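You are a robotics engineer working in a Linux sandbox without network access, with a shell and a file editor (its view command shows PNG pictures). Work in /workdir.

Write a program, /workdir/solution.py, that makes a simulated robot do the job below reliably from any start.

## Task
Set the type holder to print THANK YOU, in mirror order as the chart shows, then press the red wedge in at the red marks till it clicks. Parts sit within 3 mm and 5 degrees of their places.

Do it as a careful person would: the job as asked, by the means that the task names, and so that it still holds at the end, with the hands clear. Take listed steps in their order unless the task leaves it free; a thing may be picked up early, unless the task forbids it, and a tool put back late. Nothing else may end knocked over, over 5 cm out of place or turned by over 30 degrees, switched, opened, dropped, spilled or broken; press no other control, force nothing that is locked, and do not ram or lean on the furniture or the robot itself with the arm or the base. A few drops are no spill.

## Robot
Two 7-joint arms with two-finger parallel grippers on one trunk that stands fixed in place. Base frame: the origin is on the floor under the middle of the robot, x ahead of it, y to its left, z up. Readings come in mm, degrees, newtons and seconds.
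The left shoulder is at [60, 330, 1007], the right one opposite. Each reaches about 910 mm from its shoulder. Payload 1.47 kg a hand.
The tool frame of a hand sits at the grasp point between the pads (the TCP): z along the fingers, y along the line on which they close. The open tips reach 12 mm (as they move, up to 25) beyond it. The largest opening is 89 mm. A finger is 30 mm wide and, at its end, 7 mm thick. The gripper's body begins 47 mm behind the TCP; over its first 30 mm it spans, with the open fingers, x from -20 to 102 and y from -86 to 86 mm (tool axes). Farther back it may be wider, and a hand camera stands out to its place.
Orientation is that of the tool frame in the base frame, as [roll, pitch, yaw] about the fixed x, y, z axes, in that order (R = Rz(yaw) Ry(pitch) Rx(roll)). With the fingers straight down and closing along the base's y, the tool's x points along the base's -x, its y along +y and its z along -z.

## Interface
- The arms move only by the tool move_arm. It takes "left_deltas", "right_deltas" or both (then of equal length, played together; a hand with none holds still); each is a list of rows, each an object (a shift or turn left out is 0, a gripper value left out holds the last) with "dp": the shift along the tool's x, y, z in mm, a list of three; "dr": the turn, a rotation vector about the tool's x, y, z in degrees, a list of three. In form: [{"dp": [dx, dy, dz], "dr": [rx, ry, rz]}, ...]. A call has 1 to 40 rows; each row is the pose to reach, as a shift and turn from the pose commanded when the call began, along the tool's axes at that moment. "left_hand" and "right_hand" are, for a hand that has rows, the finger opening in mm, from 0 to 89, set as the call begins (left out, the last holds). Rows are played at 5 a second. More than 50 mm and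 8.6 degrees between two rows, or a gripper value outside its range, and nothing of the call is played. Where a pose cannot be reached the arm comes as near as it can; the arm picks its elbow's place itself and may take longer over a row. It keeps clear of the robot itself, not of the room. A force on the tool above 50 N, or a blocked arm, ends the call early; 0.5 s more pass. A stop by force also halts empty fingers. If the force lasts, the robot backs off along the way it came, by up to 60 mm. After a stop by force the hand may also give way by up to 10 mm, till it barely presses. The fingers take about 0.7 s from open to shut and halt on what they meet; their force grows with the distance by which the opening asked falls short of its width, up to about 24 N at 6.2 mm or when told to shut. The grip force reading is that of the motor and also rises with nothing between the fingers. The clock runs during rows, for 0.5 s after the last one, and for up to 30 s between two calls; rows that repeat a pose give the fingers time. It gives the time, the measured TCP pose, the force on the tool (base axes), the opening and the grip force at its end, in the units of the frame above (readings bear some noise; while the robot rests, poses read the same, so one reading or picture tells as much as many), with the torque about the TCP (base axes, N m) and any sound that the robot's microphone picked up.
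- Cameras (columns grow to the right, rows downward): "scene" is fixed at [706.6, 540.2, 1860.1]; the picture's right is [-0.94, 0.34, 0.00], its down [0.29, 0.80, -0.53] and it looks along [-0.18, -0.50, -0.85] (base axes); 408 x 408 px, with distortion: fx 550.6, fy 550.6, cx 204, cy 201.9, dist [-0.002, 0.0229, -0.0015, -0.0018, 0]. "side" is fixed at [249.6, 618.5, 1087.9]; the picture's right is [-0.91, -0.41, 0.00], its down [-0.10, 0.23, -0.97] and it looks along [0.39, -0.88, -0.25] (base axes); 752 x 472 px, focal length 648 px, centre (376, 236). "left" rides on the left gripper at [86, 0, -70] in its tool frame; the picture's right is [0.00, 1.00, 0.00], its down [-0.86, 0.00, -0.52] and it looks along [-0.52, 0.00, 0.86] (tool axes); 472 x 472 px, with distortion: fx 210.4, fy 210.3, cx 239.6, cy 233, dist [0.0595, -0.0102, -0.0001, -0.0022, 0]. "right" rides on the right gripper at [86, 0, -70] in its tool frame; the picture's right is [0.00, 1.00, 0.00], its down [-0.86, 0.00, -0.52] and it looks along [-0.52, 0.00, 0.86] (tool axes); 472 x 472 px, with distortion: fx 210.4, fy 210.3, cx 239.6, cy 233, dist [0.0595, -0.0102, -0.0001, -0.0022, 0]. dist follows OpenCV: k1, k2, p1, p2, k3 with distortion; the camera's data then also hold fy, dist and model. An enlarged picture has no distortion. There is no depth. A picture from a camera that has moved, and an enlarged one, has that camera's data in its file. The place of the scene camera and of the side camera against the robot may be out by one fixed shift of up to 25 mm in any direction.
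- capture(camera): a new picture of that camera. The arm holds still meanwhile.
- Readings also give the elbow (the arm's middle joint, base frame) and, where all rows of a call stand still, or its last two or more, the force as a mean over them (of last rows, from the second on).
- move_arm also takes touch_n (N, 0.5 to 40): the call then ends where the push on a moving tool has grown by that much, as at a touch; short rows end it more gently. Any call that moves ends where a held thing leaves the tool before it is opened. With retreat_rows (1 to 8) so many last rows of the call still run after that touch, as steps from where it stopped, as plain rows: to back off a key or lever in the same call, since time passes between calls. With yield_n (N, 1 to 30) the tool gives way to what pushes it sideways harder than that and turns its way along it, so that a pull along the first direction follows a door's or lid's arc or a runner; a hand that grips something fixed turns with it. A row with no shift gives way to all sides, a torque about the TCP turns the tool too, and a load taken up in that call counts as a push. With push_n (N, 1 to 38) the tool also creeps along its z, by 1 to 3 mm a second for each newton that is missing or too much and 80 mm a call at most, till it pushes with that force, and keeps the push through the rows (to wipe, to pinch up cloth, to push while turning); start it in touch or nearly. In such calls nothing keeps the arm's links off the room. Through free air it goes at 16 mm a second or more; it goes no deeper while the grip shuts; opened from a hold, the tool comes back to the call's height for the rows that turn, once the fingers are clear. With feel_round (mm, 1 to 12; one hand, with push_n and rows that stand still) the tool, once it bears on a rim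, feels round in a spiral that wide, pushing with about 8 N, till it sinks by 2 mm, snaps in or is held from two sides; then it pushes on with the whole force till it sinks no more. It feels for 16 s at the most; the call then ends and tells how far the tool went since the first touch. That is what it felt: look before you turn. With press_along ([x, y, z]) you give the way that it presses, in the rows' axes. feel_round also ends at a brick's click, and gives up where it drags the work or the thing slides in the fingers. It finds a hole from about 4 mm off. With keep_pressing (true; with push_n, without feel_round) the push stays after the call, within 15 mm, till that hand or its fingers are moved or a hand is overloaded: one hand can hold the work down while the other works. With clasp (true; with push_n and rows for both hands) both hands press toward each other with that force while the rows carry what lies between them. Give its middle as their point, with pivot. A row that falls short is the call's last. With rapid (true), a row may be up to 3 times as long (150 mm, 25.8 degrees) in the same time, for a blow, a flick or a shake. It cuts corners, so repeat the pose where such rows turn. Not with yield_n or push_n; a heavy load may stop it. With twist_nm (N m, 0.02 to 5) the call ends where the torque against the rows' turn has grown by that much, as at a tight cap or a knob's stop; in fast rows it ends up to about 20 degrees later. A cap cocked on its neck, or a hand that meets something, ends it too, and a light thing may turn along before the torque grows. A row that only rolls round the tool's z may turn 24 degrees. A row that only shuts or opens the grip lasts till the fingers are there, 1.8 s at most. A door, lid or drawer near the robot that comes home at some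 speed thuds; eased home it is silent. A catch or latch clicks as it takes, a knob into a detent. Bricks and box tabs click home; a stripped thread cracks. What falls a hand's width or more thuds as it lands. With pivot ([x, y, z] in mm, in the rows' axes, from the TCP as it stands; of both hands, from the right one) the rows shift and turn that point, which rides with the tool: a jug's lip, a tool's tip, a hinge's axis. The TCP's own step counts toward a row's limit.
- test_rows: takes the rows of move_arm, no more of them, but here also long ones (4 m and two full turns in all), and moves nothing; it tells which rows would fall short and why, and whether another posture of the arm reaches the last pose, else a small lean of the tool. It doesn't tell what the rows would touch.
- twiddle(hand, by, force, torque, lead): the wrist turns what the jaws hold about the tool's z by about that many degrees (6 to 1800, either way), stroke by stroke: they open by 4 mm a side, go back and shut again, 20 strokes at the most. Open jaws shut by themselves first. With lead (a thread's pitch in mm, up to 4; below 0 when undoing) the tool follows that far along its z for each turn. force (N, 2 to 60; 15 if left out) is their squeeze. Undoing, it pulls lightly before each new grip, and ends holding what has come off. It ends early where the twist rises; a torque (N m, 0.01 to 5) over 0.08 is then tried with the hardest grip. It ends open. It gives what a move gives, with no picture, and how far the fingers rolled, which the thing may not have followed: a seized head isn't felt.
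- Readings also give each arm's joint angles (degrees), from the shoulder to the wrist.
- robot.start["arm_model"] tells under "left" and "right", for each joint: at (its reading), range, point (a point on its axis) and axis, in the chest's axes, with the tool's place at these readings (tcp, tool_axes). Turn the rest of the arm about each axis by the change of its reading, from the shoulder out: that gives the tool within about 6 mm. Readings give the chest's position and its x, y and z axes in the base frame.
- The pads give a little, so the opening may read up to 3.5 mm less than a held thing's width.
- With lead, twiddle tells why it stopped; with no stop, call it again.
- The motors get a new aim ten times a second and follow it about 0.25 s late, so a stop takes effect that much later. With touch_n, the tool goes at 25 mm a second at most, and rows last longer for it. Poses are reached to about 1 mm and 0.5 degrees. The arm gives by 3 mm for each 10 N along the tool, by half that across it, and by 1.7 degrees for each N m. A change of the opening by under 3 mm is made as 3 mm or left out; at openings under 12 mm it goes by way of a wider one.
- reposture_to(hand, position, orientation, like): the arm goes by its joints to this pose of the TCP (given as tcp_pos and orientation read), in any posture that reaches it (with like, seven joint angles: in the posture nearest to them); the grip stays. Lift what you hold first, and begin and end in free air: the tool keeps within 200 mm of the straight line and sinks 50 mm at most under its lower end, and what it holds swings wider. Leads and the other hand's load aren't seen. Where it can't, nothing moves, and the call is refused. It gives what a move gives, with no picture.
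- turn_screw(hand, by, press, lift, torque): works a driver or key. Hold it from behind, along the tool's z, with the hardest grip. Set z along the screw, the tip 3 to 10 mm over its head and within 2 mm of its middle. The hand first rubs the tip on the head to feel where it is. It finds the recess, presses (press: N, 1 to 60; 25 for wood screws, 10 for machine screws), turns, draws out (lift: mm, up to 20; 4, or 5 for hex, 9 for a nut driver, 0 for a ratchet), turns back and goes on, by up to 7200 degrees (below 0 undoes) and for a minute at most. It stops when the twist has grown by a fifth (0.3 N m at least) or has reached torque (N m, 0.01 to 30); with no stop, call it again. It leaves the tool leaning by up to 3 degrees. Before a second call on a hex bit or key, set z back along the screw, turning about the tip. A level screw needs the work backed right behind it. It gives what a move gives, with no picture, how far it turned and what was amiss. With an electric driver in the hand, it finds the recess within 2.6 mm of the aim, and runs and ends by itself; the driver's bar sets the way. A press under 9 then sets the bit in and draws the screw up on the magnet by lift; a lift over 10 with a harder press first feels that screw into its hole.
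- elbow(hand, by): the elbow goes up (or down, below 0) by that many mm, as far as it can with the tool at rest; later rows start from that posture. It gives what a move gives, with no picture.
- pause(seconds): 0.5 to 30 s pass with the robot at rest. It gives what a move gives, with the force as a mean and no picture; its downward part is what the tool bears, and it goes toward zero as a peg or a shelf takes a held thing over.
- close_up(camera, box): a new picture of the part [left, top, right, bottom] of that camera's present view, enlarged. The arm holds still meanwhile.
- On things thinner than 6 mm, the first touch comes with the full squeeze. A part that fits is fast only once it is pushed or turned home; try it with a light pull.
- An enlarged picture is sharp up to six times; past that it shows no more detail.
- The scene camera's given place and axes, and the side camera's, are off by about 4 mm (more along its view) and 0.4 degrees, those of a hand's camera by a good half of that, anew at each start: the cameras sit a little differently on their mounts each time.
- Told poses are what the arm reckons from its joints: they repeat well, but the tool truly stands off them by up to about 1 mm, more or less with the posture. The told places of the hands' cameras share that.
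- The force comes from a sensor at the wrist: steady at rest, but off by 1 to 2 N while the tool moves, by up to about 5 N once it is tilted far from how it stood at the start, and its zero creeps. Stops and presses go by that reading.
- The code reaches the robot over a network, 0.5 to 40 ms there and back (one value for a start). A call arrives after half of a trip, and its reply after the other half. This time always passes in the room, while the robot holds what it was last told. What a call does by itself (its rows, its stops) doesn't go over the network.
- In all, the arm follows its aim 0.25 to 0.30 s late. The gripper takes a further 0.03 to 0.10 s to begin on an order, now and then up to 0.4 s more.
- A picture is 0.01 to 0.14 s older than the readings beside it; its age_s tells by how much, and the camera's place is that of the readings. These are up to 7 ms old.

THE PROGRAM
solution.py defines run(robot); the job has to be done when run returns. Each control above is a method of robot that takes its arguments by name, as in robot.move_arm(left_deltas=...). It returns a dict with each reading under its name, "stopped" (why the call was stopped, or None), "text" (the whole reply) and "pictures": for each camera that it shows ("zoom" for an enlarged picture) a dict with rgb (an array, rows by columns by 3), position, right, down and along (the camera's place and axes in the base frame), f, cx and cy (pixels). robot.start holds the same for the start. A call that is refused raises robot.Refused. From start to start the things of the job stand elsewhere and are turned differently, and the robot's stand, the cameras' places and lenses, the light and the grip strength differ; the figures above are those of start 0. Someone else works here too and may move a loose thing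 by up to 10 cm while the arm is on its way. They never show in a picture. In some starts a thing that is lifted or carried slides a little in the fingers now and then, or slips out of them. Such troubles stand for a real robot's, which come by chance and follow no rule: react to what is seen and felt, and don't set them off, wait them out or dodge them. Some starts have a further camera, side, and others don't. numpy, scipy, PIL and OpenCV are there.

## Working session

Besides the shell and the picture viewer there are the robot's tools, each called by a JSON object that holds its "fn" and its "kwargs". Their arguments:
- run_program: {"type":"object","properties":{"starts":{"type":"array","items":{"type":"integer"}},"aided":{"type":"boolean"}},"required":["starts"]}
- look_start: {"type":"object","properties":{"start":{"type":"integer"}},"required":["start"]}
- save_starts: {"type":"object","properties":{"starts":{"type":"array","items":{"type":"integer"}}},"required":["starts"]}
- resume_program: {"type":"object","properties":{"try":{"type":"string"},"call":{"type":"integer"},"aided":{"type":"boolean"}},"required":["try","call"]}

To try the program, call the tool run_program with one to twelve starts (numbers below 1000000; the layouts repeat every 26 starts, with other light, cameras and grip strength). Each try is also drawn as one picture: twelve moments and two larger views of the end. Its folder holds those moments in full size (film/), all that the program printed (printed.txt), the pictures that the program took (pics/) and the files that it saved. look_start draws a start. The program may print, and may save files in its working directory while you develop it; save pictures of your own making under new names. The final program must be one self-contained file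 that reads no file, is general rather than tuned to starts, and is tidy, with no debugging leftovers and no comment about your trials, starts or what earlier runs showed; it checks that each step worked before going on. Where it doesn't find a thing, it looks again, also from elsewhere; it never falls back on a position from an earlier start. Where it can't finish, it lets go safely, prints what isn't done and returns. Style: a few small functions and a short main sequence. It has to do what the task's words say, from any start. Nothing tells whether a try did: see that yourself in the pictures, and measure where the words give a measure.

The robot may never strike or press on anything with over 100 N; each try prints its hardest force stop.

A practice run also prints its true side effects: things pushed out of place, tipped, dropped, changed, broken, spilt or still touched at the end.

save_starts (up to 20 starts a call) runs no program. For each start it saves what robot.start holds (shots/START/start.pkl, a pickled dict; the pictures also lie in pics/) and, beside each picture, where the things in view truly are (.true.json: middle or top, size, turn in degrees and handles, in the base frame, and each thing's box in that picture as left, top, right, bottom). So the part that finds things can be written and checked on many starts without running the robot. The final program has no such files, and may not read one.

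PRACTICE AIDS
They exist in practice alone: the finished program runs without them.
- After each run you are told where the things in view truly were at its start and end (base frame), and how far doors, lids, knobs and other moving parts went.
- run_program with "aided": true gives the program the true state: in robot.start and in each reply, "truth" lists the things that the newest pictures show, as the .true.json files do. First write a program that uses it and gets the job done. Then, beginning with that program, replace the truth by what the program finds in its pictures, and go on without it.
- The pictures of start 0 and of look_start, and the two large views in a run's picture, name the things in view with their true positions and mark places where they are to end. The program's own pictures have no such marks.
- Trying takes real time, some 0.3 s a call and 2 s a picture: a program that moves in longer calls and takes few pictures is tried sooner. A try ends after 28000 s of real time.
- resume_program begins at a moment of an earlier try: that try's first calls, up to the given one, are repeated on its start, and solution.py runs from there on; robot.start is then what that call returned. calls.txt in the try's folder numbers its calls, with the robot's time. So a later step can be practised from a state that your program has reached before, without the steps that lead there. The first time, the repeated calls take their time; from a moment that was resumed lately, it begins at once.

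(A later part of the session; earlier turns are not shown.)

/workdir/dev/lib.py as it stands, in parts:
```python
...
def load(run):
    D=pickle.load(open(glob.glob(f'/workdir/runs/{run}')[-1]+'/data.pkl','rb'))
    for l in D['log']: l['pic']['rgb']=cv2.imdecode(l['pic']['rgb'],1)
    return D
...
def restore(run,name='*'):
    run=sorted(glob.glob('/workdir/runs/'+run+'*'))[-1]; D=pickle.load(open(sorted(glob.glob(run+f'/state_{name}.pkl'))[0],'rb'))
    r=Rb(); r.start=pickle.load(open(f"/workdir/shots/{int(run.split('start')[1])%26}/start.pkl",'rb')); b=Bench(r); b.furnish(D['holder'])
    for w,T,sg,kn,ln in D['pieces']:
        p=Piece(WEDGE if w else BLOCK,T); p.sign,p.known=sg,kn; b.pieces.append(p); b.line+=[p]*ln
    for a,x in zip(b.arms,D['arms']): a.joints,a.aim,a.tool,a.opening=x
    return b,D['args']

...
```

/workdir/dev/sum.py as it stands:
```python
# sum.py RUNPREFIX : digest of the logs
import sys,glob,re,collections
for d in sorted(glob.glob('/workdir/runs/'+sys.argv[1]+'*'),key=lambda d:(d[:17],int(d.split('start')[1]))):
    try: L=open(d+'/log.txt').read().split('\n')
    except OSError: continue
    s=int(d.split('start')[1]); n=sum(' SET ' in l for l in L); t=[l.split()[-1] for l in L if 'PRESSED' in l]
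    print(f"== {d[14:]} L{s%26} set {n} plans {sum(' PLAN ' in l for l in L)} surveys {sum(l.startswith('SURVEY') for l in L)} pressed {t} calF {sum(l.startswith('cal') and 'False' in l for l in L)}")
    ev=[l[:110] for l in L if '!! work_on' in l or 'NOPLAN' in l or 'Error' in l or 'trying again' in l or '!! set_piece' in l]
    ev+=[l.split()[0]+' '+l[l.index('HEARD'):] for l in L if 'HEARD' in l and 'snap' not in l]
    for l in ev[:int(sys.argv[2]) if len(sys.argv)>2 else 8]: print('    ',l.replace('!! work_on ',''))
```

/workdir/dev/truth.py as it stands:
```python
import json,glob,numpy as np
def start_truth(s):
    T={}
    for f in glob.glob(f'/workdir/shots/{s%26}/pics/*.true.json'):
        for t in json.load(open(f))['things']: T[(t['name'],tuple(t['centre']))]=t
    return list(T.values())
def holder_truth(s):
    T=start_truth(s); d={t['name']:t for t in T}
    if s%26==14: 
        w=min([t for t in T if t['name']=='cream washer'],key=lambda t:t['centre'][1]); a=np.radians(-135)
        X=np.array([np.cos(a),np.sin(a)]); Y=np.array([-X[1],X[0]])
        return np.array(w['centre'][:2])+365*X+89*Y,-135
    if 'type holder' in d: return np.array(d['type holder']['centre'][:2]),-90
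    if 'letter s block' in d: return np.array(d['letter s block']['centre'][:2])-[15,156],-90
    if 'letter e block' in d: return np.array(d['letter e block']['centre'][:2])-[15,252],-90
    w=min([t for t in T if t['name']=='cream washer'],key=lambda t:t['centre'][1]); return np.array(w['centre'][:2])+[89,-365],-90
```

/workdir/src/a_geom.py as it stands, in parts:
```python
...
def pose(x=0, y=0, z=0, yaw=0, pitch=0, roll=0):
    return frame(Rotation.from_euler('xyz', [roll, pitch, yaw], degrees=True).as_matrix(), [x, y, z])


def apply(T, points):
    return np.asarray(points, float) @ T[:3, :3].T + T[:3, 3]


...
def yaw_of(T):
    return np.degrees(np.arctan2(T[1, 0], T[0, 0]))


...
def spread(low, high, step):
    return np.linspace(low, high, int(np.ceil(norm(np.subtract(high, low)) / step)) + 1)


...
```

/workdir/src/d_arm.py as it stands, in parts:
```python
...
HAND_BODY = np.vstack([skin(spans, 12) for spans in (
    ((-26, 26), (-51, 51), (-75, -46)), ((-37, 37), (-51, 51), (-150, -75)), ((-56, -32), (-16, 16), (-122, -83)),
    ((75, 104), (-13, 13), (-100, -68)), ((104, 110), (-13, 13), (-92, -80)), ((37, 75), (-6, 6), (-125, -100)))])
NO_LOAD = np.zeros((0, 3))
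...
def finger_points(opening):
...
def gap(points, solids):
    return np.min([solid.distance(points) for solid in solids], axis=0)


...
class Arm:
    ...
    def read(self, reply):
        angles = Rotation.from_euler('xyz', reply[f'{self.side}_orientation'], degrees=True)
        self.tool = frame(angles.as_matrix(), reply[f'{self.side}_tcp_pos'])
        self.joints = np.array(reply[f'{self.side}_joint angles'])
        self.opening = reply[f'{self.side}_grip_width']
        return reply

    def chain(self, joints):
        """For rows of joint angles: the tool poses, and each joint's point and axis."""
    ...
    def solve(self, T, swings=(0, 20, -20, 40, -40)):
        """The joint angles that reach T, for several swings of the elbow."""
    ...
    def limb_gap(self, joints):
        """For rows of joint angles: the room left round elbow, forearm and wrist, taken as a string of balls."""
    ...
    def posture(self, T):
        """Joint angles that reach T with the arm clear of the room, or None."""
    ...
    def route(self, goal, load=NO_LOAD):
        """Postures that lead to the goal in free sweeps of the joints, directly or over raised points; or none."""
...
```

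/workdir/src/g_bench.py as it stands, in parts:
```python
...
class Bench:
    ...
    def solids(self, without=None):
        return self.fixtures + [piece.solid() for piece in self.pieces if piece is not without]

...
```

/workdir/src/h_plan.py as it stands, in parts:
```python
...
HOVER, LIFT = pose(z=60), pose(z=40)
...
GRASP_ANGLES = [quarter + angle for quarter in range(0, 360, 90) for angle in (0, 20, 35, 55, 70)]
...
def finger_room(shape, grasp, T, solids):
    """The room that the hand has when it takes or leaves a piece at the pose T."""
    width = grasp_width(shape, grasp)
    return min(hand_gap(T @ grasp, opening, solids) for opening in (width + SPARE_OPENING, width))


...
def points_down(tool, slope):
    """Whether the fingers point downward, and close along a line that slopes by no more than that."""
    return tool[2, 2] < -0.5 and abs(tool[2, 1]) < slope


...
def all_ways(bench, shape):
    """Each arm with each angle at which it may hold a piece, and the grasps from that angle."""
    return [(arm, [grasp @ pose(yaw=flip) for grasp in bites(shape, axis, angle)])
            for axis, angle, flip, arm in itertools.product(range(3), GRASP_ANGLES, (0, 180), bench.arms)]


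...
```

{"fn": "run_program", "kwargs": {"starts": [27,28,55,31,32,33,34,35]}}

```text
start 27: the program ran to its end; ended at 886 s after 567 calls; force stops 0; side effects: none; picture: runs/023_start27/film.png
truly, at the start (base frame, mm): flower block middle [723.0, -408.0, 762.0], turned -177.0 degrees; letter u block middle [568.0, -42.0, 753.0], turned 12.0 degrees; letter o block middle [798.0, -428.0, 762.0], turned 168.0 degrees; letter y block middle [571.0, 55.0, 753.0], turned -87.0 degrees; heart block middle [730.0, -265.0, 762.0], turned -43.0 degrees; letter k block middle [728.0, -60.0, 762.0], turned 106.0 degrees; letter n block middle [630.0, -109.0, 762.0], turned 92.0 degrees; letter a block middle [629.0, -73.0, 762.0], turned 26.0 degrees; letter h block middle [593.0, -492.0, 753.0], turned -105.0 degrees; letter t block middle [583.0, -160.0, 753.0], turned 7.0 degrees; flower block middle [753.0, -361.0, 762.0], turned -141.0 degrees; red wedge middle [546.0, -300.0, 746.0], turned 146.0 degrees; cream washer middle [592.0, 210.0, 758.0], turned -90.0 degrees; letter s block middle [696.0, 1.0, 762.0], turned -90.0 degrees; letter e block middle [696.0, 97.0, 762.0], turned -90.0 degrees; cream washer middle [592.0, 270.0, 758.0], turned -90.0 degrees
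truly, at the end (base frame, mm): flower block middle [681.0, -227.0, 776.0], turned -90.0 degrees; letter u block middle [681.0, -84.0, 776.0], turned -90.0 degrees; letter o block middle [681.0, -100.0, 776.0], turned -90.0 degrees; letter y block middle [681.0, -116.0, 776.0], turned -90.0 degrees; heart block middle [681.0, -132.0, 776.0], turned -90.0 degrees; letter k block middle [681.0, -148.0, 776.0], turned -90.0 degrees; letter n block middle [681.0, -164.0, 776.0], turned -90.0 degrees; letter a block middle [681.0, -179.0, 776.0], turned -90.0 degrees; letter h block middle [681.0, -195.0, 776.0], turned -90.0 degrees; letter t block middle [681.0, -211.0, 776.0], turned -90.0 degrees; flower block middle [681.0, -68.0, 776.0], turned -90.0 degrees; red wedge middle [681.0, -243.0, 775.0], turned -90.0 degrees; spacer strip middle [578.0, 399.0, 758.0], turned -90.0 degrees; cream washer middle [592.0, 270.0, 758.0], turned -90.0 degrees; spacer strip middle [622.0, 399.0, 758.0], turned -90.0 degrees; spacer strip middle [578.0, 551.0, 758.0], turned -90.0 degrees
The line is set and the wedge has clicked.

start 28: the program ran to its end; ended at 572 s after 367 calls; force stops 0; side effects: none; picture: runs/023_start28/film.png
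truly, at the start (base frame, mm): flower block middle [574.0, -166.0, 762.0], turned 102.0 degrees; letter u block middle [683.0, 124.0, 762.0], turned -161.0 degrees; letter o block middle [674.0, -276.0, 762.0], turned 59.0 degrees; letter y block middle [661.0, 87.0, 762.0], turned 92.0 degrees; heart block middle [614.0, -270.0, 762.0], turned -167.0 degrees; letter k block middle [526.0, 12.0, 751.0], turned -81.0 degrees; letter n block middle [766.0, -426.0, 753.0], turned -10.0 degrees; letter a block middle [525.0, 100.0, 753.0], turned 100.0 degrees; letter h block middle [528.0, -177.0, 753.0], turned 8.0 degrees; letter t block middle [521.0, -72.0, 753.0], turned -111.0 degrees; flower block middle [739.0, -308.0, 762.0], turned -8.0 degrees; red wedge middle [681.0, -161.0, 755.0], turned -19.0 degrees; type holder middle [631.0, -105.0, 761.0], turned -90.0 degrees; type board middle [676.0, -105.0, 747.0], turned -90.0 degrees; cream washer middle [542.0, 260.0, 758.0], turned -90.0 degrees; type chart middle [751.0, -105.0, 790.0], turned -90.0 degrees
truly, at the end (base frame, mm): flower block middle [631.0, -18.0, 776.0], turned 90.0 degrees; letter u block middle [631.0, -34.0, 776.0], turned -90.0 degrees; letter o block middle [631.0, -50.0, 776.0], turned -90.0 degrees; letter y block middle [631.0, -66.0, 776.0], turned -90.0 degrees; heart block middle [631.0, -82.0, 776.0], turned -90.0 degrees; letter k block middle [631.0, -98.0, 776.0], turned -90.0 degrees; letter n block middle [766.0, -426.0, 753.0], turned -10.0 degrees; letter a block middle [525.0, 100.0, 753.0], turned 100.0 degrees; letter h block middle [528.0, -177.0, 753.0], turned 8.0 degrees; letter t block middle [521.0, -72.0, 753.0], turned -111.0 degrees; flower block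 middle [739.0, -308.0, 762.0], turned -8.0 degrees; red wedge middle [681.0, -161.0, 755.0], turned -19.0 degrees; spacer strip middle [528.0, 449.0, 758.0], turned -90.0 degrees; cream washer middle [542.0, 320.0, 758.0], turned -90.0 degrees; cream washer middle [542.0, 260.0, 758.0], turned -90.0 degrees; spacer strip middle [572.0, 449.0, 758.0], turned -90.0 degrees
Not done: the N could not be set. Still to set: ['N', 'A', 'H', 'T', '

start 55: the program ran to its end; ended at 955 s after 619 calls; force stops 0; side effects: none; picture: runs/023_start55/film.png
truly, at the start (base frame, mm): flower block middle [641.0, -487.0, 753.0], turned -166.0 degrees; letter u block middle [525.0, 109.0, 753.0], turned -138.0 degrees; letter o block middle [576.0, -104.0, 762.0], turned -35.0 degrees; letter y block middle [777.0, 3.0, 762.0], turned -105.0 degrees; heart block middle [533.0, -307.0, 748.0], turned -70.0 degrees; letter k block middle [537.0, -161.0, 753.0], turned -98.0 degrees; letter n block middle [526.0, -425.0, 753.0], turned 103.0 degrees; letter a block middle [687.0, 81.0, 762.0], turned -112.0 degrees; letter h block middle [770.0, -365.0, 762.0], turned -105.0 degrees; letter t block middle [559.0, 20.0, 762.0], turned -159.0 degrees; flower block middle [699.0, -424.0, 762.0], turned 12.0 degrees; red wedge middle [580.0, -249.0, 755.0], turned -176.0 degrees; letter s block middle [646.0, 1.0, 762.0], turned -90.0 degrees; letter e block middle [646.0, 97.0, 762.0], turned -90.0 degrees; type holder middle [631.0, -155.0, 761.0], turned -90.0 degrees; cream washer middle [542.0, 210.0, 758.0], turned -90.0 degrees
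truly, at the end (base frame, mm): flower block middle [631.0, -227.0, 776.0], turned -90.0 degrees; letter u block middle [631.0, -84.0, 776.0], turned -90.0 degrees; letter o block middle [632.0, -100.0, 776.0], turned -90.0 degrees; letter y block middle [632.0, -116.0, 776.0], turned -90.0 degrees; heart block middle [631.0, -132.0, 776.0], turned -90.0 degrees; letter k block middle [631.0, -148.0, 776.0], turned -90.0 degrees; letter n block middle [632.0, -164.0, 776.0], turned -90.0 degrees; letter a block middle [631.0, -180.0, 776.0], turned -90.0 degrees; letter h block middle [632.0, -195.0, 776.0], turned -90.0 degrees; letter t block middle [632.0, -211.0, 776.0], turned -90.0 degrees; flower block middle [631.0, -68.0, 776.0], turned -90.0 degrees; red wedge middle [631.0, -243.0, 775.0], turned -90.0 degrees; spacer strip middle [528.0, 399.0, 758.0], turned -90.0 degrees; spacer strip middle [572.0, 399.0, 758.0], turned -90.0 degrees; cream washer middle [542.0, 270.0, 758.0], turned -90.0 degrees; cream washer middle [542.0, 210.0, 758.0], turned -90.0 degrees
The line is set and the wedge has clicked.

start 31: the program ran to its end; ended at 841 s after 524 calls; force stops 0; side effects: none; picture: runs/023_start31/film.png
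truly, at the start (base frame, mm): flower block middle [522.0, -97.0, 748.0], turned 152.0 degrees; letter u block middle [573.0, -5.0, 762.0], turned 178.0 degrees; letter o block middle [674.0, -279.0, 762.0], turned -179.0 degrees; letter y block middle [504.0, 27.0, 753.0], turned 44.0 degrees; heart block middle [530.0, -321.0, 753.0], turned -105.0 degrees; letter k block middle [786.0, -36.0, 762.0], turned 68.0 degrees; letter n block middle [612.0, -541.0, 753.0], turned -73.0 degrees; letter a block middle [520.0, -194.0, 753.0], turned -95.0 degrees; letter h block middle [680.0, -546.0, 753.0], turned -17.0 degrees; letter t block middle [515.0, -263.0, 753.0], turned 145.0 degrees; flower block middle [576.0, -286.0, 762.0], turned -19.0 degrees; red wedge middle [522.0, -467.0, 746.0], turned 36.0 degrees; cream washer middle [542.0, 160.0, 758.0], turned -90.0 degrees; cream washer middle [542.0, 220.0, 758.0], turned -90.0 degrees; type holder middle [631.0, -205.0, 761.0], turned -90.0 degrees; letter e block middle [646.0, 47.0, 762.0], turned -90.0 degrees
truly, at the end (base frame, mm): flower block middle [631.0, -277.0, 776.0], turned 90.0 degrees; letter u block middle [631.0, -134.0, 776.0], turned -90.0 degrees; letter o block middle [631.0, -150.0, 776.0], turned -90.0 degrees; letter y block middle [631.0, -166.0, 776.0], turned -90.0 degrees; heart block middle [631.0, -182.0, 776.0], turned -90.0 degrees; letter k block middle [631.0, -198.0, 776.0], turned -90.0 degrees; letter n block middle [631.0, -214.0, 776.0], turned -90.0 degrees; letter a block middle [631.0, -229.0, 776.0], turned -90.0 degrees; letter h block middle [631.0, -245.0, 776.0], turned -90.0 degrees; letter t block middle [631.0, -261.0, 776.0], turned -90.0 degrees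; flower block middle [631.0, -118.0, 776.0], turned 90.0 degrees; red wedge middle [631.0, -293.0, 775.0], turned 90.0 degrees; spacer strip middle [528.0, 349.0, 758.0], turned -90.0 degrees; spacer strip middle [528.0, 501.0, 758.0], turned -90.0 degrees; spacer strip middle [572.0, 349.0, 758.0], turned -90.0 degrees; spacer strip middle [572.0, 501.0, 758.0], turned -90.0 degrees
The line is set and the wedge has clicked.

start 32: the program ran to its end; ended at 1040 s after 680 calls; force stops 0; side effects: none; picture: runs/023_start32/film.png
truly, at the start (base frame, mm): flower block middle [788.0, -282.0, 762.0], turned -116.0 degrees; letter u block middle [582.0, -100.0, 753.0], turned -119.0 degrees; letter o block middle [563.0, -164.0, 753.0], turned -120.0 degrees; letter y block middle [572.0, 151.0, 753.0], turned 42.0 degrees; heart block middle [707.0, -314.0, 762.0], turned -169.0 degrees; letter k block middle [762.0, 198.0, 748.0], turned -14.0 degrees; letter n block middle [582.0, -303.0, 748.0], turned -61.0 degrees; letter a block middle [837.0, 120.0, 762.0], turned -176.0 degrees; letter h block middle [600.0, -416.0, 753.0], turned -60.0 degrees; letter t block middle [575.0, -1.0, 753.0], turned -54.0 degrees; flower block middle [675.0, -433.0, 753.0], turned 43.0 degrees; red wedge middle [571.0, -208.0, 746.0], turned -31.0 degrees; cream washer middle [592.0, 260.0, 758.0], turned -90.0 degrees; type holder middle [681.0, -105.0, 761.0], turned -90.0 degrees; cream washer middle [592.0, 320.0, 758.0], turned -90.0 degrees; letter e block middle [696.0, 147.0, 762.0], turned -90.0 degrees
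truly, at the end (base frame, mm): flower block middle [681.0, -18.0, 776.0], turned -90.0 degrees; letter u block middle [681.0, -34.0, 776.0], turned -90.0 degrees; letter o block middle [681.0, -50.0, 776.0], turned -90.0 degrees; letter y block middle [681.0, -66.0, 776.0], turned -90.0 degrees; heart block middle [681.0, -82.0, 776.0], turned -90.0 degrees; letter k block middle [681.0, -98.0, 776.0], turned -90.0 degrees; letter n block middle [681.0, -114.0, 776.0], turned -90.0 degrees; letter a block middle [681.0, -129.0, 776.0], turned -90.0 degrees; letter h block middle [681.0, -145.0, 776.0], turned -90.0 degrees; letter t block middle [681.0, -161.0, 776.0], turned -90.0 degrees; flower block middle [681.0, -177.0, 776.0], turned -90.0 degrees; red wedge middle [681.0, -193.0, 775.0], turned 90.0 degrees; spacer strip middle [578.0, 449.0, 758.0], turned -90.0 degrees; cream washer middle [592.0, 320.0, 758.0], turned -90.0 degrees; cream washer middle [592.0, 260.0, 758.0], turned -90.0 degrees; spacer strip middle [622.0, 449.0, 758.0], turned -90.0 degrees
The line is set and the wedge has clicked.

start 33: the program ran to its end; ended at 849 s after 530 calls; force stops 0; side effects: none; picture: runs/023_start33/film.png
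truly, at the start (base frame, mm): flower block middle [585.0, -433.0, 762.0], turned 162.0 degrees; letter u block middle [526.0, -180.0, 751.0], turned -120.0 degrees; letter o block middle [841.0, -365.0, 753.0], turned 91.0 degrees; letter y block middle [765.0, 65.0, 762.0], turned -34.0 degrees; heart block middle [523.0, -126.0, 753.0], turned 164.0 degrees; letter k block middle [607.0, 68.0, 762.0], turned 89.0 degrees; letter n block middle [761.0, -321.0, 762.0], turned -93.0 degrees; letter a block middle [515.0, 86.0, 753.0], turned 14.0 degrees; letter h block middle [526.0, -435.0, 753.0], turned 121.0 degrees; letter t block middle [540.0, 44.0, 753.0], turned -84.0 degrees; flower block middle [720.0, -394.0, 762.0], turned -16.0 degrees; red wedge middle [731.0, -355.0, 755.0], turned 135.0 degrees; cream washer middle [542.0, 210.0, 758.0], turned -90.0 degrees; type holder middle [631.0, -155.0, 761.0], turned -90.0 degrees; cream washer middle [542.0, 270.0, 758.0], turned -90.0 degrees; letter e block middle [646.0, 97.0, 762.0], turned -90.0 degrees
truly, at the end (base frame, mm): flower block middle [632.0, -227.0, 776.0], turned -90.0 degrees; letter u block middle [631.0, -84.0, 776.0], turned -90.0 degrees; letter o block middle [631.0, -100.0, 776.0], turned -90.0 degrees; letter y block middle [631.0, -116.0, 776.0], turned -90.0 degrees; heart block middle [631.0, -132.0, 776.0], turned -90.0 degrees; letter k block middle [631.0, -148.0, 776.0], turned -90.0 degrees; letter n block middle [631.0, -164.0, 776.0], turned -90.0 degrees; letter a block middle [631.0, -179.0, 776.0], turned -90.0 degrees; letter h block middle [632.0, -195.0, 776.0], turned -90.0 degrees; letter t block middle [632.0, -211.0, 776.0], turned -90.0 degrees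; flower block middle [631.0, -68.0, 776.0], turned -90.0 degrees; red wedge middle [631.0, -243.0, 775.0], turned 92.0 degrees; spacer strip middle [528.0, 399.0, 758.0], turned -90.0 degrees; spacer strip middle [572.0, 399.0, 758.0], turned -90.0 degrees; cream washer middle [542.0, 270.0, 758.0], turned -90.0 degrees; spacer strip middle [528.0, 551.0, 758.0], turned -90.0 degrees
The line is set and the wedge has clicked.

start 34: the program ran to its end; ended at 718 s after 481 calls; force stops 0; side effects: none; picture: runs/023_start34/film.png
truly, at the start (base frame, mm): flower block middle [761.0, -433.0, 753.0], turned -105.0 degrees; letter u block middle [527.0, 20.0, 748.0], turned -75.0 degrees; letter o block middle [606.0, -347.0, 762.0], turned -23.0 degrees; letter y block middle [529.0, 181.0, 753.0], turned 89.0 degrees; heart block middle [516.0, -362.0, 753.0], turned 132.0 degrees; letter k block middle [523.0, 98.0, 753.0], turned 29.0 degrees; letter n block middle [559.0, -62.0, 762.0], turned 114.0 degrees; letter a block middle [740.0, 85.0, 762.0], turned 39.0 degrees; letter h block middle [569.0, -227.0, 762.0], turned -141.0 degrees; letter t block middle [587.0, 78.0, 762.0], turned -113.0 degrees; flower block middle [714.0, -337.0, 762.0], turned 72.0 degrees; red wedge middle [521.0, -238.0, 746.0], turned 157.0 degrees; cream washer middle [542.0, 260.0, 758.0], turned -90.0 degrees; letter e block middle [646.0, 147.0, 762.0], turned -90.0 degrees; cream washer middle [542.0, 320.0, 758.0], turned -90.0 degrees; letter s block middle [646.0, 51.0, 762.0], turned -90.0 degrees
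truly, at the end (base frame, mm): flower block middle [761.0, -433.0, 753.0], turned -105.0 degrees; letter u block middle [631.0, -34.0, 776.0], turned -90.0 degrees; letter o block middle [631.0, -50.0, 776.0], turned -90.0 degrees; letter y block middle [631.0, -66.0, 776.0], turned -90.0 degrees; heart block middle [631.0, -82.0, 776.0], turned -90.0 degrees; letter k block middle [631.0, -98.0, 776.0], turned -90.0 degrees; letter n block middle [631.0, -114.0, 776.0], turned -90.0 degrees; letter a block middle [631.0, -130.0, 776.0], turned -90.0 degrees; letter h block middle [631.0, -145.0, 776.0], turned -90.0 degrees; letter t block middle [631.0, -161.0, 776.0], turned -90.0 degrees; flower block middle [631.0, -18.0, 776.0], turned 90.0 degrees; red wedge middle [521.0, -238.0, 746.0], turned 157.0 degrees; spacer strip middle [528.0, 449.0, 758.0], turned -90.0 degrees; cream washer middle [542.0, 320.0, 758.0], turned -90.0 degrees; cream washer middle [542.0, 260.0, 758.0], turned -90.0 degrees; spacer strip middle [572.0, 449.0, 758.0], turned -90.0 degrees
Not done: the flower could not be set. Still to set: ['flower', 'wedge

start 35: the program ran to its end; ended at 747 s after 475 calls; force stops 0; side effects: none; picture: runs/023_start35/film.png
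truly, at the start (base frame, mm): flower block middle [505.0, -141.0, 753.0], turned 152.0 degrees; letter u block middle [610.0, -279.0, 762.0], turned -85.0 degrees; letter o block middle [746.0, -316.0, 762.0], turned -6.0 degrees; letter y block middle [527.0, 139.0, 753.0], turned 65.0 degrees; heart block middle [561.0, -330.0, 762.0], turned 131.0 degrees; letter k block middle [523.0, -50.0, 753.0], turned 116.0 degrees; letter n block middle [683.0, -124.0, 762.0], turned -80.0 degrees; letter a block middle [564.0, -98.0, 762.0], turned -4.0 degrees; letter h block middle [579.0, -219.0, 762.0], turned 47.0 degrees; letter t block middle [529.0, -196.0, 748.0], turned -143.0 degrees; flower block middle [703.0, -319.0, 762.0], turned 159.0 degrees; red wedge middle [529.0, -229.0, 746.0], turned -133.0 degrees; type holder middle [631.0, -105.0, 761.0], turned -90.0 degrees; type board middle [676.0, -105.0, 747.0], turned -90.0 degrees; type chart middle [751.0, -105.0, 790.0], turned -90.0 degrees; cream washer middle [542.0, 260.0, 758.0], turned -90.0 degrees
truly, at the end (base frame, mm): flower block middle [632.0, -18.0, 776.0], turned 90.0 degrees; letter u block middle [631.0, -34.0, 776.0], turned -90.0 degrees; letter o block middle [631.0, -50.0, 776.0], turned -90.0 degrees; letter y block middle [631.0, -66.0, 776.0], turned -90.0 degrees; heart block middle [632.0, -82.0, 776.0], turned -90.0 degrees; letter k block middle [631.0, -98.0, 776.0], turned -90.0 degrees; letter n block middle [631.0, -114.0, 776.0], turned -90.0 degrees; letter a block middle [632.0, -129.0, 776.0], turned -90.0 degrees; letter h block middle [632.0, -145.0, 776.0], turned -90.0 degrees; letter t block middle [632.0, -161.0, 776.0], turned -90.0 degrees; flower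 block middle [632.0, -177.0, 776.0], turned -90.0 degrees; red wedge middle [631.0, -193.0, 775.0], turned 90.0 degrees; spacer strip middle [528.0, 449.0, 758.0], turned -90.0 degrees; cream washer middle [542.0, 320.0, 758.0], turned -90.0 degrees; cream washer middle [542.0, 260.0, 758.0], turned -90.0 degrees; spacer strip middle [572.0, 449.0, 758.0], turned -90.0 degrees
The line is set and the wedge has clicked.
```

```bash
cd /workdir; python3 dev/sum.py 022
```

```text
(no output)
```

```bash
cd /workdir; python3 dev/sum.py 023 6
```

```text
== 023_start27 L1 set 12 plans 21 surveys 1 pressed ['880.6'] calF 0
     195 there is no free way to a pose
     205 there is no free way to a pose
     219 a piece is not where it was
     320 stopped (right hand): the held thing left the tool; the commanded pose is now the measured one
     426 stopped in row 10 (right hand): the force on the tool changed by as much as was asked; the comm
     429 stopped (right hand): the held thing left the tool; the commanded pose is now the measured one
== 023_start28 L2 set 6 plans 8 surveys 1 pressed [] calF 1
     278 NOPLAN N [323.5 131.3 -19.6] y-100.4 t0.0
     282 there is no way to move a piece
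     282 NOPLAN N [322.9 132.  -19.6] y77.7 t0.0
     286 there is no way to move a piece
     287 NOPLAN N [322.8 131.7 -19.6] y79.4 t0.0
     291 there is no way to move a piece
== 023_start31 L5 set 12 plans 18 surveys 1 pressed ['836.0'] calF 0
     131 a piece is not where it was
== 023_start32 L6 set 12 plans 25 surveys 3 pressed ['1034.4'] calF 0
     132 there is no free way to a pose
     137 there is no free way to a pose
     234 stopped in row 6 (right hand): the held thing left the tool; the commanded pose is now the meas
     323 stopped (left hand): the held thing left the tool; the commanded pose is now the measured one
     562 a piece is not well in the fingers
     572 there is no free way to a pose
== 023_start33 L7 set 12 plans 17 surveys 2 pressed ['844.1'] calF 0
== 023_start34 L8 set 10 plans 12 surveys 1 pressed [] calF 0
     379 NOPLAN flower [328.8 127.8 -19.6] y165.0 t0.0
     383 there is no way to move a piece
     384 NOPLAN flower [328.7 128.3 -19.6] y164.8 t0.0
     388 there is no way to move a piece
     389 NOPLAN flower [329.1 128.2 -19.6] y165.2 t0.0
     393 there is no way to move a piece
== 023_start35 L9 set 12 plans 16 surveys 1 pressed ['741.7'] calF 0
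== 023_start55 L3 set 12 plans 22 surveys 1 pressed ['950.2'] calF 0
     548 a piece is not where it was
     561 a piece is not where it was
```

```bash
cd /workdir; export OMP_NUM_THREADS=1; cat > dev/why.py <<'E'
exec(open('/workdir/dev/lib.py').read())
b,a=restore(sys.argv[1],sys.argv[2]); p=min(b.pieces,key=lambda p:norm(p.pose-a[0])); T=p.pose; solids=b.solids(without=p)
print((inv(b.holder)@T)[:3,3],yaw_of(inv(b.holder)@T))
keys=list(itertools.product(range(3), GRASP_ANGLES, (0, 180), b.arms))
for k,(arm,gr) in zip(keys,all_ways(b,p.shape)):
    tool=T@gr[0]
    if not points_down(tool,0.35): continue
    js=[arm.solve(u@tool) for u in (np.eye(4),HOVER)]
    if not len(js[0]): continue
    g=[round(arm.limb_gap(j).max()) if len(j) else None for j in js]
    room=max(finger_room(p.shape,x,T,solids) for x in gr)
    print(k[:3],arm.side[0],'z',(inv(b.holder)@tool)[:3,2].round(1),'limb',g,'room %.1f'%room)
E
python3 dev/why.py 023_start28 '278_noplan'; python3 dev/why.py 023_start34 '379_noplan'
```

```text
[323.5  131.35 -19.6 ] -100.38975258357807
(0, 250, 0) r z [-0.3  0.1 -0.9] limb [-103, None] room -85.9
(0, 250, 180) r z [-0.3  0.1 -0.9] limb [-103, None] room -46.6
(0, 270, 0) r z [-0.  0. -1.] limb [-26, -37] room -53.7
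(0, 270, 180) r z [-0.  0. -1.] limb [-26, -37] room -1.2
(1, 180, 0) r z [-0. -0. -1.] limb [-26, -37] room -15.2
(1, 180, 180) r z [-0. -0. -1.] limb [-63, None] room -15.2
(1, 200, 0) r z [ 0.1  0.3 -0.9] limb [13, 9] room -11.1
(1, 200, 180) r z [ 0.1  0.3 -0.9] limb [13, 9] room -11.1
(1, 215, 0) r z [ 0.1  0.6 -0.8] limb [20, 20] room -8.6
(1, 215, 180) r z [ 0.1  0.6 -0.8] limb [20, 20] room -8.6
(1, 235, 0) r z [ 0.1  0.8 -0.6] limb [28, 28] room -6.0
(1, 235, 180) r z [ 0.1  0.8 -0.6] limb [28, 28] room -11.0
[328.76 127.79 -19.6 ] 164.95513577890117
(0, 215, 0) r z [ 0.2  0.8 -0.6] limb [35, -71] room -11.0
(0, 215, 180) r z [ 0.2  0.8 -0.6] limb [-2, 2] room -2.8
(0, 235, 0) r z [ 0.1  0.6 -0.8] limb [23, 23] room -6.7
(0, 235, 180) r z [ 0.1  0.6 -0.8] limb [23, 23] room -6.7
(0, 250, 0) r z [ 0.1  0.3 -0.9] limb [12, 8] room -10.6
(0, 250, 180) r z [ 0.1  0.3 -0.9] limb [12, 8] room -10.6
(0, 270, 0) r z [ 0.  0. -1.] limb [-61, -60] room -16.4
(0, 270, 180) r z [ 0.  0. -1.] limb [-29, -32] room -16.4
(1, 145, 0) r z [-0.6  0.1 -0.8] limb [-153, -153] room -103.6
(1, 145, 180) r z [-0.6  0.1 -0.8] limb [-153, -153] room -87.9
(1, 160, 0) r z [-0.3  0.1 -0.9] limb [-94, -99] room -89.8
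(1, 160, 180) r z [-0.3  0.1 -0.9] limb [-94, -99] room -52.6
(1, 180, 0) r z [-0.  0. -1.] limb [-29, -32] room -58.3
(1, 180, 180) r z [-0.  0. -1.] limb [-30, -32] room -6.9
```

```bash
cd /workdir; export OMP_NUM_THREADS=1; cat > dev/ctx.sh <<'E'
#!/bin/bash
# ctx.sh RUN from to : log lines between two call numbers
awk -v a=$2 -v b=$3 '{ if ($1 ~ /^[0-9]+$/) n=$1; if (n>=a && n<=b) print }' runs/$1*/log.txt | sed 's/  */ /g; s/stopped in row [0-9]* ([a-z]* hand): the force on the tool.*/TOUCH/; s/; the commanded pose.*//' | cut -c1-${W:-130}
E
chmod +x dev/ctx.sh; dev/ctx.sh 023_start27 194 222 | grep -v " gl \|read\|work_on\|>>"; echo; dev/ctx.sh 023_start27 312 332| grep -v "work_on\|>>"; echo;  dev/ctx.sh 023_start27 420 440| grep -v "work_on\|>>"
```

```text
195 !! travel there is no free way to a pose
197 tr l [-538.6 -282.9 253.9] y178.9 t0.3d [-10 -28 2 134 1 74 80] 
199 tr r [-92.6 -20.6 195.6] y89.8 t0.2d [24 40 0 59 0 81 23] 
202 PLAN K [-92.6 49.4 -10.6] y-165.3 t0.0 -> [-160. -50. -10.6] y0.0 t0.0 left grasp [ 0.9 0. 29.5] [-0.3 0. -0.9]
204 tr r [ 121.3 -292.6 253.8] y179.1 t0.2d [ 9 -28 0 134 0 75 -81] 
205 !! travel there is no free way to a pose
207 tr r [-92.5 -20.1 195.6] y90.1 t0.1d [24 41 0 59 0 81 23] 
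210 PLAN K [-92.6 49.4 -10.6] y-165.3 t0.0 -> [-160. -50. -10.6] y45.0 t0.0 left grasp [ 0. 10.6 23.1] [ 0. -0.6 -0.8]
212 tr r [ 121.9 -292.8 254. ] y179.4 t0.3d [ 9 -28 -1 134 0 74 -82] 
216 tr l [-89.7 39. 72.6] y-75.8 t35.0d [ 37 55 0 63 -39 46 -104] 
218 fit B 0.63 [-84.5 0.2 3.4] y-179.9 t0.0
222 tr l [-538.3 -282.8 254. ] y179.1 t0.1d [ -9 -28 1 134 0 75 81] 

312 gl r [-88.3 -50.2 70.7] y-154.6 t0.1d e [-0.2 0. 0.3] F [0.4 0.6 0.1] w 25.0 
313 fit B 0.78 [-85.4 -50.2 -10.6] y114.9 t0.0
315 fit B 0 [ 57.4 -47.7 -8. ] y88.8 t0.0
316 gl r [-89.6 -52. 42.8] y-155.1 t0.1d e [0. 0.1 0.4] F [0.2 0.4 0.1] w 25.0 
317 gl r [-89.6 -52.2 10.4] y-155.1 t0.1d e [ 0. -0.1 0. ] F [0.3 0.8 0.2] w 25.0 4 
318 gl r [-89.5 -52.2 10.4] y-155.1 t0.1d e [ 0.1 -0.1 0. ] F [0.4 0.5 0.2] w 16.0 
319 gl r [-89.3 -52.6 70.6] y-155.1 t0.1d e [ 0.3 -0.5 0.2] F [ 0.2 0.7 -0.1] w 16.0 
320 !! travel stopped (right hand): the held thing left the tool
321 gl r [-150.1 -45.5 68.2] y104.4 t0.2d e [ 0.7 -0.7 -1.8] F [0.2 0.4 0.3] w 0.0 
322 tr r [-159.9 -119.7 196.2] y90.2 t0.2d [35 25 -1 83 0 72 32] 
323 gl r [-160.1 -119.7 195.9] y89.8 t0.1d e [-0.1 0.3 -0.1] F [0.3 0.5 0.2] w 60.1 
325 fit B 0.6 [-145.3 -49.4 -10.6] y-157.1 t0.0
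 read A True
327 tr r [ -83.9 -118.8 196.4] y89.8 t0.2d [26 18 1 94 0 68 26] 
328 gl r [ -84.4 -118.6 196. ] y89.8 t0.1d e [-0.4 -0.3 0. ] F [0.1 0.5 0.2] w 60.1 
330 PLAN A [-145.3 -49.4 -10.6] y22.9 t0.0 -> [26. 0. 3.5] y-0.0 t0.0 right grasp [11.5 0. 24. ] [ 0. 0. -1.]
331 gl r [ -84.4 -118.6 196. ] y89.8 t0.1d e [-0.4 -0.3 0. ] F [0.4 0.5 0. ] w 31.2 
332 tr r [-134.6 -44.8 73.9] y-157.3 t0.3d [ 28 42 1 76 -1 61 -85] 

420 tr r [83.5 0.2 68.1] y179.7 t0.1d [ 7 38 2 84 -2 58 -82] 
421 gl r [83.4 0.2 68.1] y179.7 t0.1d e [0.2 0.2 0.6] F [ 0.6 0.4 -0.1] w 21.8 
422 grasp_seen 0.71 n 126 d [ 0.4 -0. 0.4] [-0. -0.6 -0. ]
423 refit_holder 0.59 n 220 d [-2.1 1.1 0. ] [ 0. 0. -1.3]
424 gl r [86.1 -0. 59. ] y180.0 t0.6d e [-0. -0.1 -0. ] F [0.1 0.4 0.3] w 21.8 
425 gl r [86.2 0.1 38.7] y180.0 t0.7d e [ 0.1 0. -0.3] F [0.5 0.4 0.1] w 21.8 4 
426 gl r [86.3 -0.1 33.6] y180.0 t0.7d e [ 0.2 -0.2 4.6] F [ 0.4 0.1 -0.2] w 21.8 8 TOUCH
427 gl r [86.1 0.2 70.7] y180.0 t0.6d e [-0.2 0.3 0.7] F [ 0.5 0.3 -0.1] w 21.8 
429 !! travel stopped (right hand): the held thing left the tool
430 gl r [240.9 -45.5 70.5] y180.0 t0.1d e [1. 0.1 0.5] F [0.5 0.3 0. ] w 0.0 
431 tr r [ 76. -69.1 196.3] y90.1 t0.2d [10 17 0 94 0 68 10] 
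432 gl r [ 76.2 -69. 196.3] y90.2 t0.2d e [0.1 0.5 0.3] F [ 0.4 0.4 -0.3] w 60.1 
435 fit B 0.71 [198.1 -32.5 -10.6] y179.8 t0.0
 read flower True
436 tr r [253.6 -26.7 195.7] y90.1 t0.2d [ 8 27 -20 82 9 72 -13] 
437 gl r [255.1 -27.3 195.6] y90.1 t0.2d e [ 0.4 -0.1 -0.4] F [ 0.3 0.4 -0.2] w 60.1 
439 PLAN flower [198.1 -32.5 -10.6] y179.8 t0.0 -> [74. 0. 3.5] y0.0 t0.0 right grasp [ 9.2 0. 24. ] [ 0. 0. -1.]
440 gl r [255. -27.3 195.6] y90.1 t0.2d e [ 0.3 -0.1 -0.4] F [ 0.2 0.7 -0.3] w 31.2 
```

```bash
cd /workdir; export OMP_NUM_THREADS=1; cat > dev/t23.py <<'E'
exec(open('/workdir/dev/lib.py').read())
for run,n in (('023_start27',195),('023_start27',205),('023_start32',132),('023_start32',137),('023_start32',572)):
    b,a=restore(run,f'{n}_travel'); goal=a[0]; load=a[1] if len(a)>1 else NO_LOAD
    print(run,n,(inv(b.holder)@goal)[:3,3],(inv(b.holder)@goal)[:3,2],len(load))
    for arm in b.arms:
        j=arm.posture(goal)
        if j is None: continue
        S=spread(arm.joints,j,12); carried=np.vstack([finger_points(round(arm.opening)),HAND_BODY,load])
        print(' ',arm.side,len(arm.route(goal,load)),arm.joints.round(),j.round(),'limb',arm.limb_gap(S).round()[-6:],'hand',np.array([gap(apply(T,carried),b.solids()).min() for T in arm.chain(S)[0]]).round()[-6:], 'goal',gap(apply(goal,carried),b.solids()).min().round(1))
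E
python3 dev/t23.py
```

```text
023_start27 195 [-93.45  49.2   78.86] [ 0.33  0.09 -0.94] 0
023_start27 205 [-93.45  49.2   78.86] [ 0.33  0.09 -0.94] 0
023_start32 132 [-263.37 -102.36   64.4 ] [-0.  0. -1.] 0
  left 2 [-10. -28.   1. 134.   1.  75.  81.] [  18.   23.    0.  109.    0.   48. -120.] limb [181. 173. 166. 161. 156. 152.] hand [123. 109.  95.  81.  74.  59.] goal 58.5
023_start32 137 [-263.37 -102.36   64.4 ] [-0.  0. -1.] 0
  left 2 [-10. -28.   1. 134.   1.  75.  81.] [ 18.  23.   0. 109.   0.  48.  60.] limb [297. 256. 219. 189. 166. 152.] hand [233. 206. 171. 136.  95.  58.] goal 58.5
023_start32 572 [324.81  63.79  58.71] [ 0.24  0.24 -0.94] 0
  right 0 [-42.  -6.  37. 135.   4.  30.  38.] [  25.   49.  -40.   85.   24.   40. -152.] limb [-27. -21. -13.  -3.   9.  24.] hand [-14. -12. -10.  -5.  -0.   4.] goal 4.0
```

```bash
cd /workdir; export OMP_NUM_THREADS=1; cat > dev/t24.py <<'E'
exec(open('/workdir/dev/lib.py').read())
b,a=restore('023_start28','278_noplan'); arm=b.arms[0]
J=np.array([[0,40,0,e,0,60,0] for e in range(0,70,5)],float); T,P,A=arm.chain(J)
print([(int(e),round(d)) for e,d in zip(J[:,3],norm(P[:,5]-P[:,1],axis=1))]); print(norm(T[0,:3,3]-P[0,5]), (inv(T[0])@np.append(P[0,5],1)))
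for s in (9,35,0,26):
    try: st=pickle.load(open(f'/workdir/shots/{s}/start.pkl','rb')); print(s,st['chest position'],st['arm_model']['right']['point'][0])
    except OSError: pass
print({tuple(np.round(pickle.load(open(f,'rb'))['chest position'])) for f in glob.glob('/workdir/shots/*/start.pkl')})
E
python3 dev/t24.py
```

```text
[(0, 636), (5, 641), (10, 645), (15, 647), (20, 649), (25, 649), (30, 647), (35, 645), (40, 642), (45, 637), (50, 631), (55, 624), (60, 615), (65, 606)]
258.2790569513693 [ -76.09    0.06 -246.82    1.  ]
9 [0.2, -0.1, 1006.9] [60.0, -330.0, 0.0]
35 [-0.0, 0.0, 1007.0] [60.0, -330.0, 0.0]
0 [0.0, 0.2, 1007.2] [60.0, -330.0, 0.0]
{(np.float64(-0.0), np.float64(0.0), np.float64(1007.0))}
```

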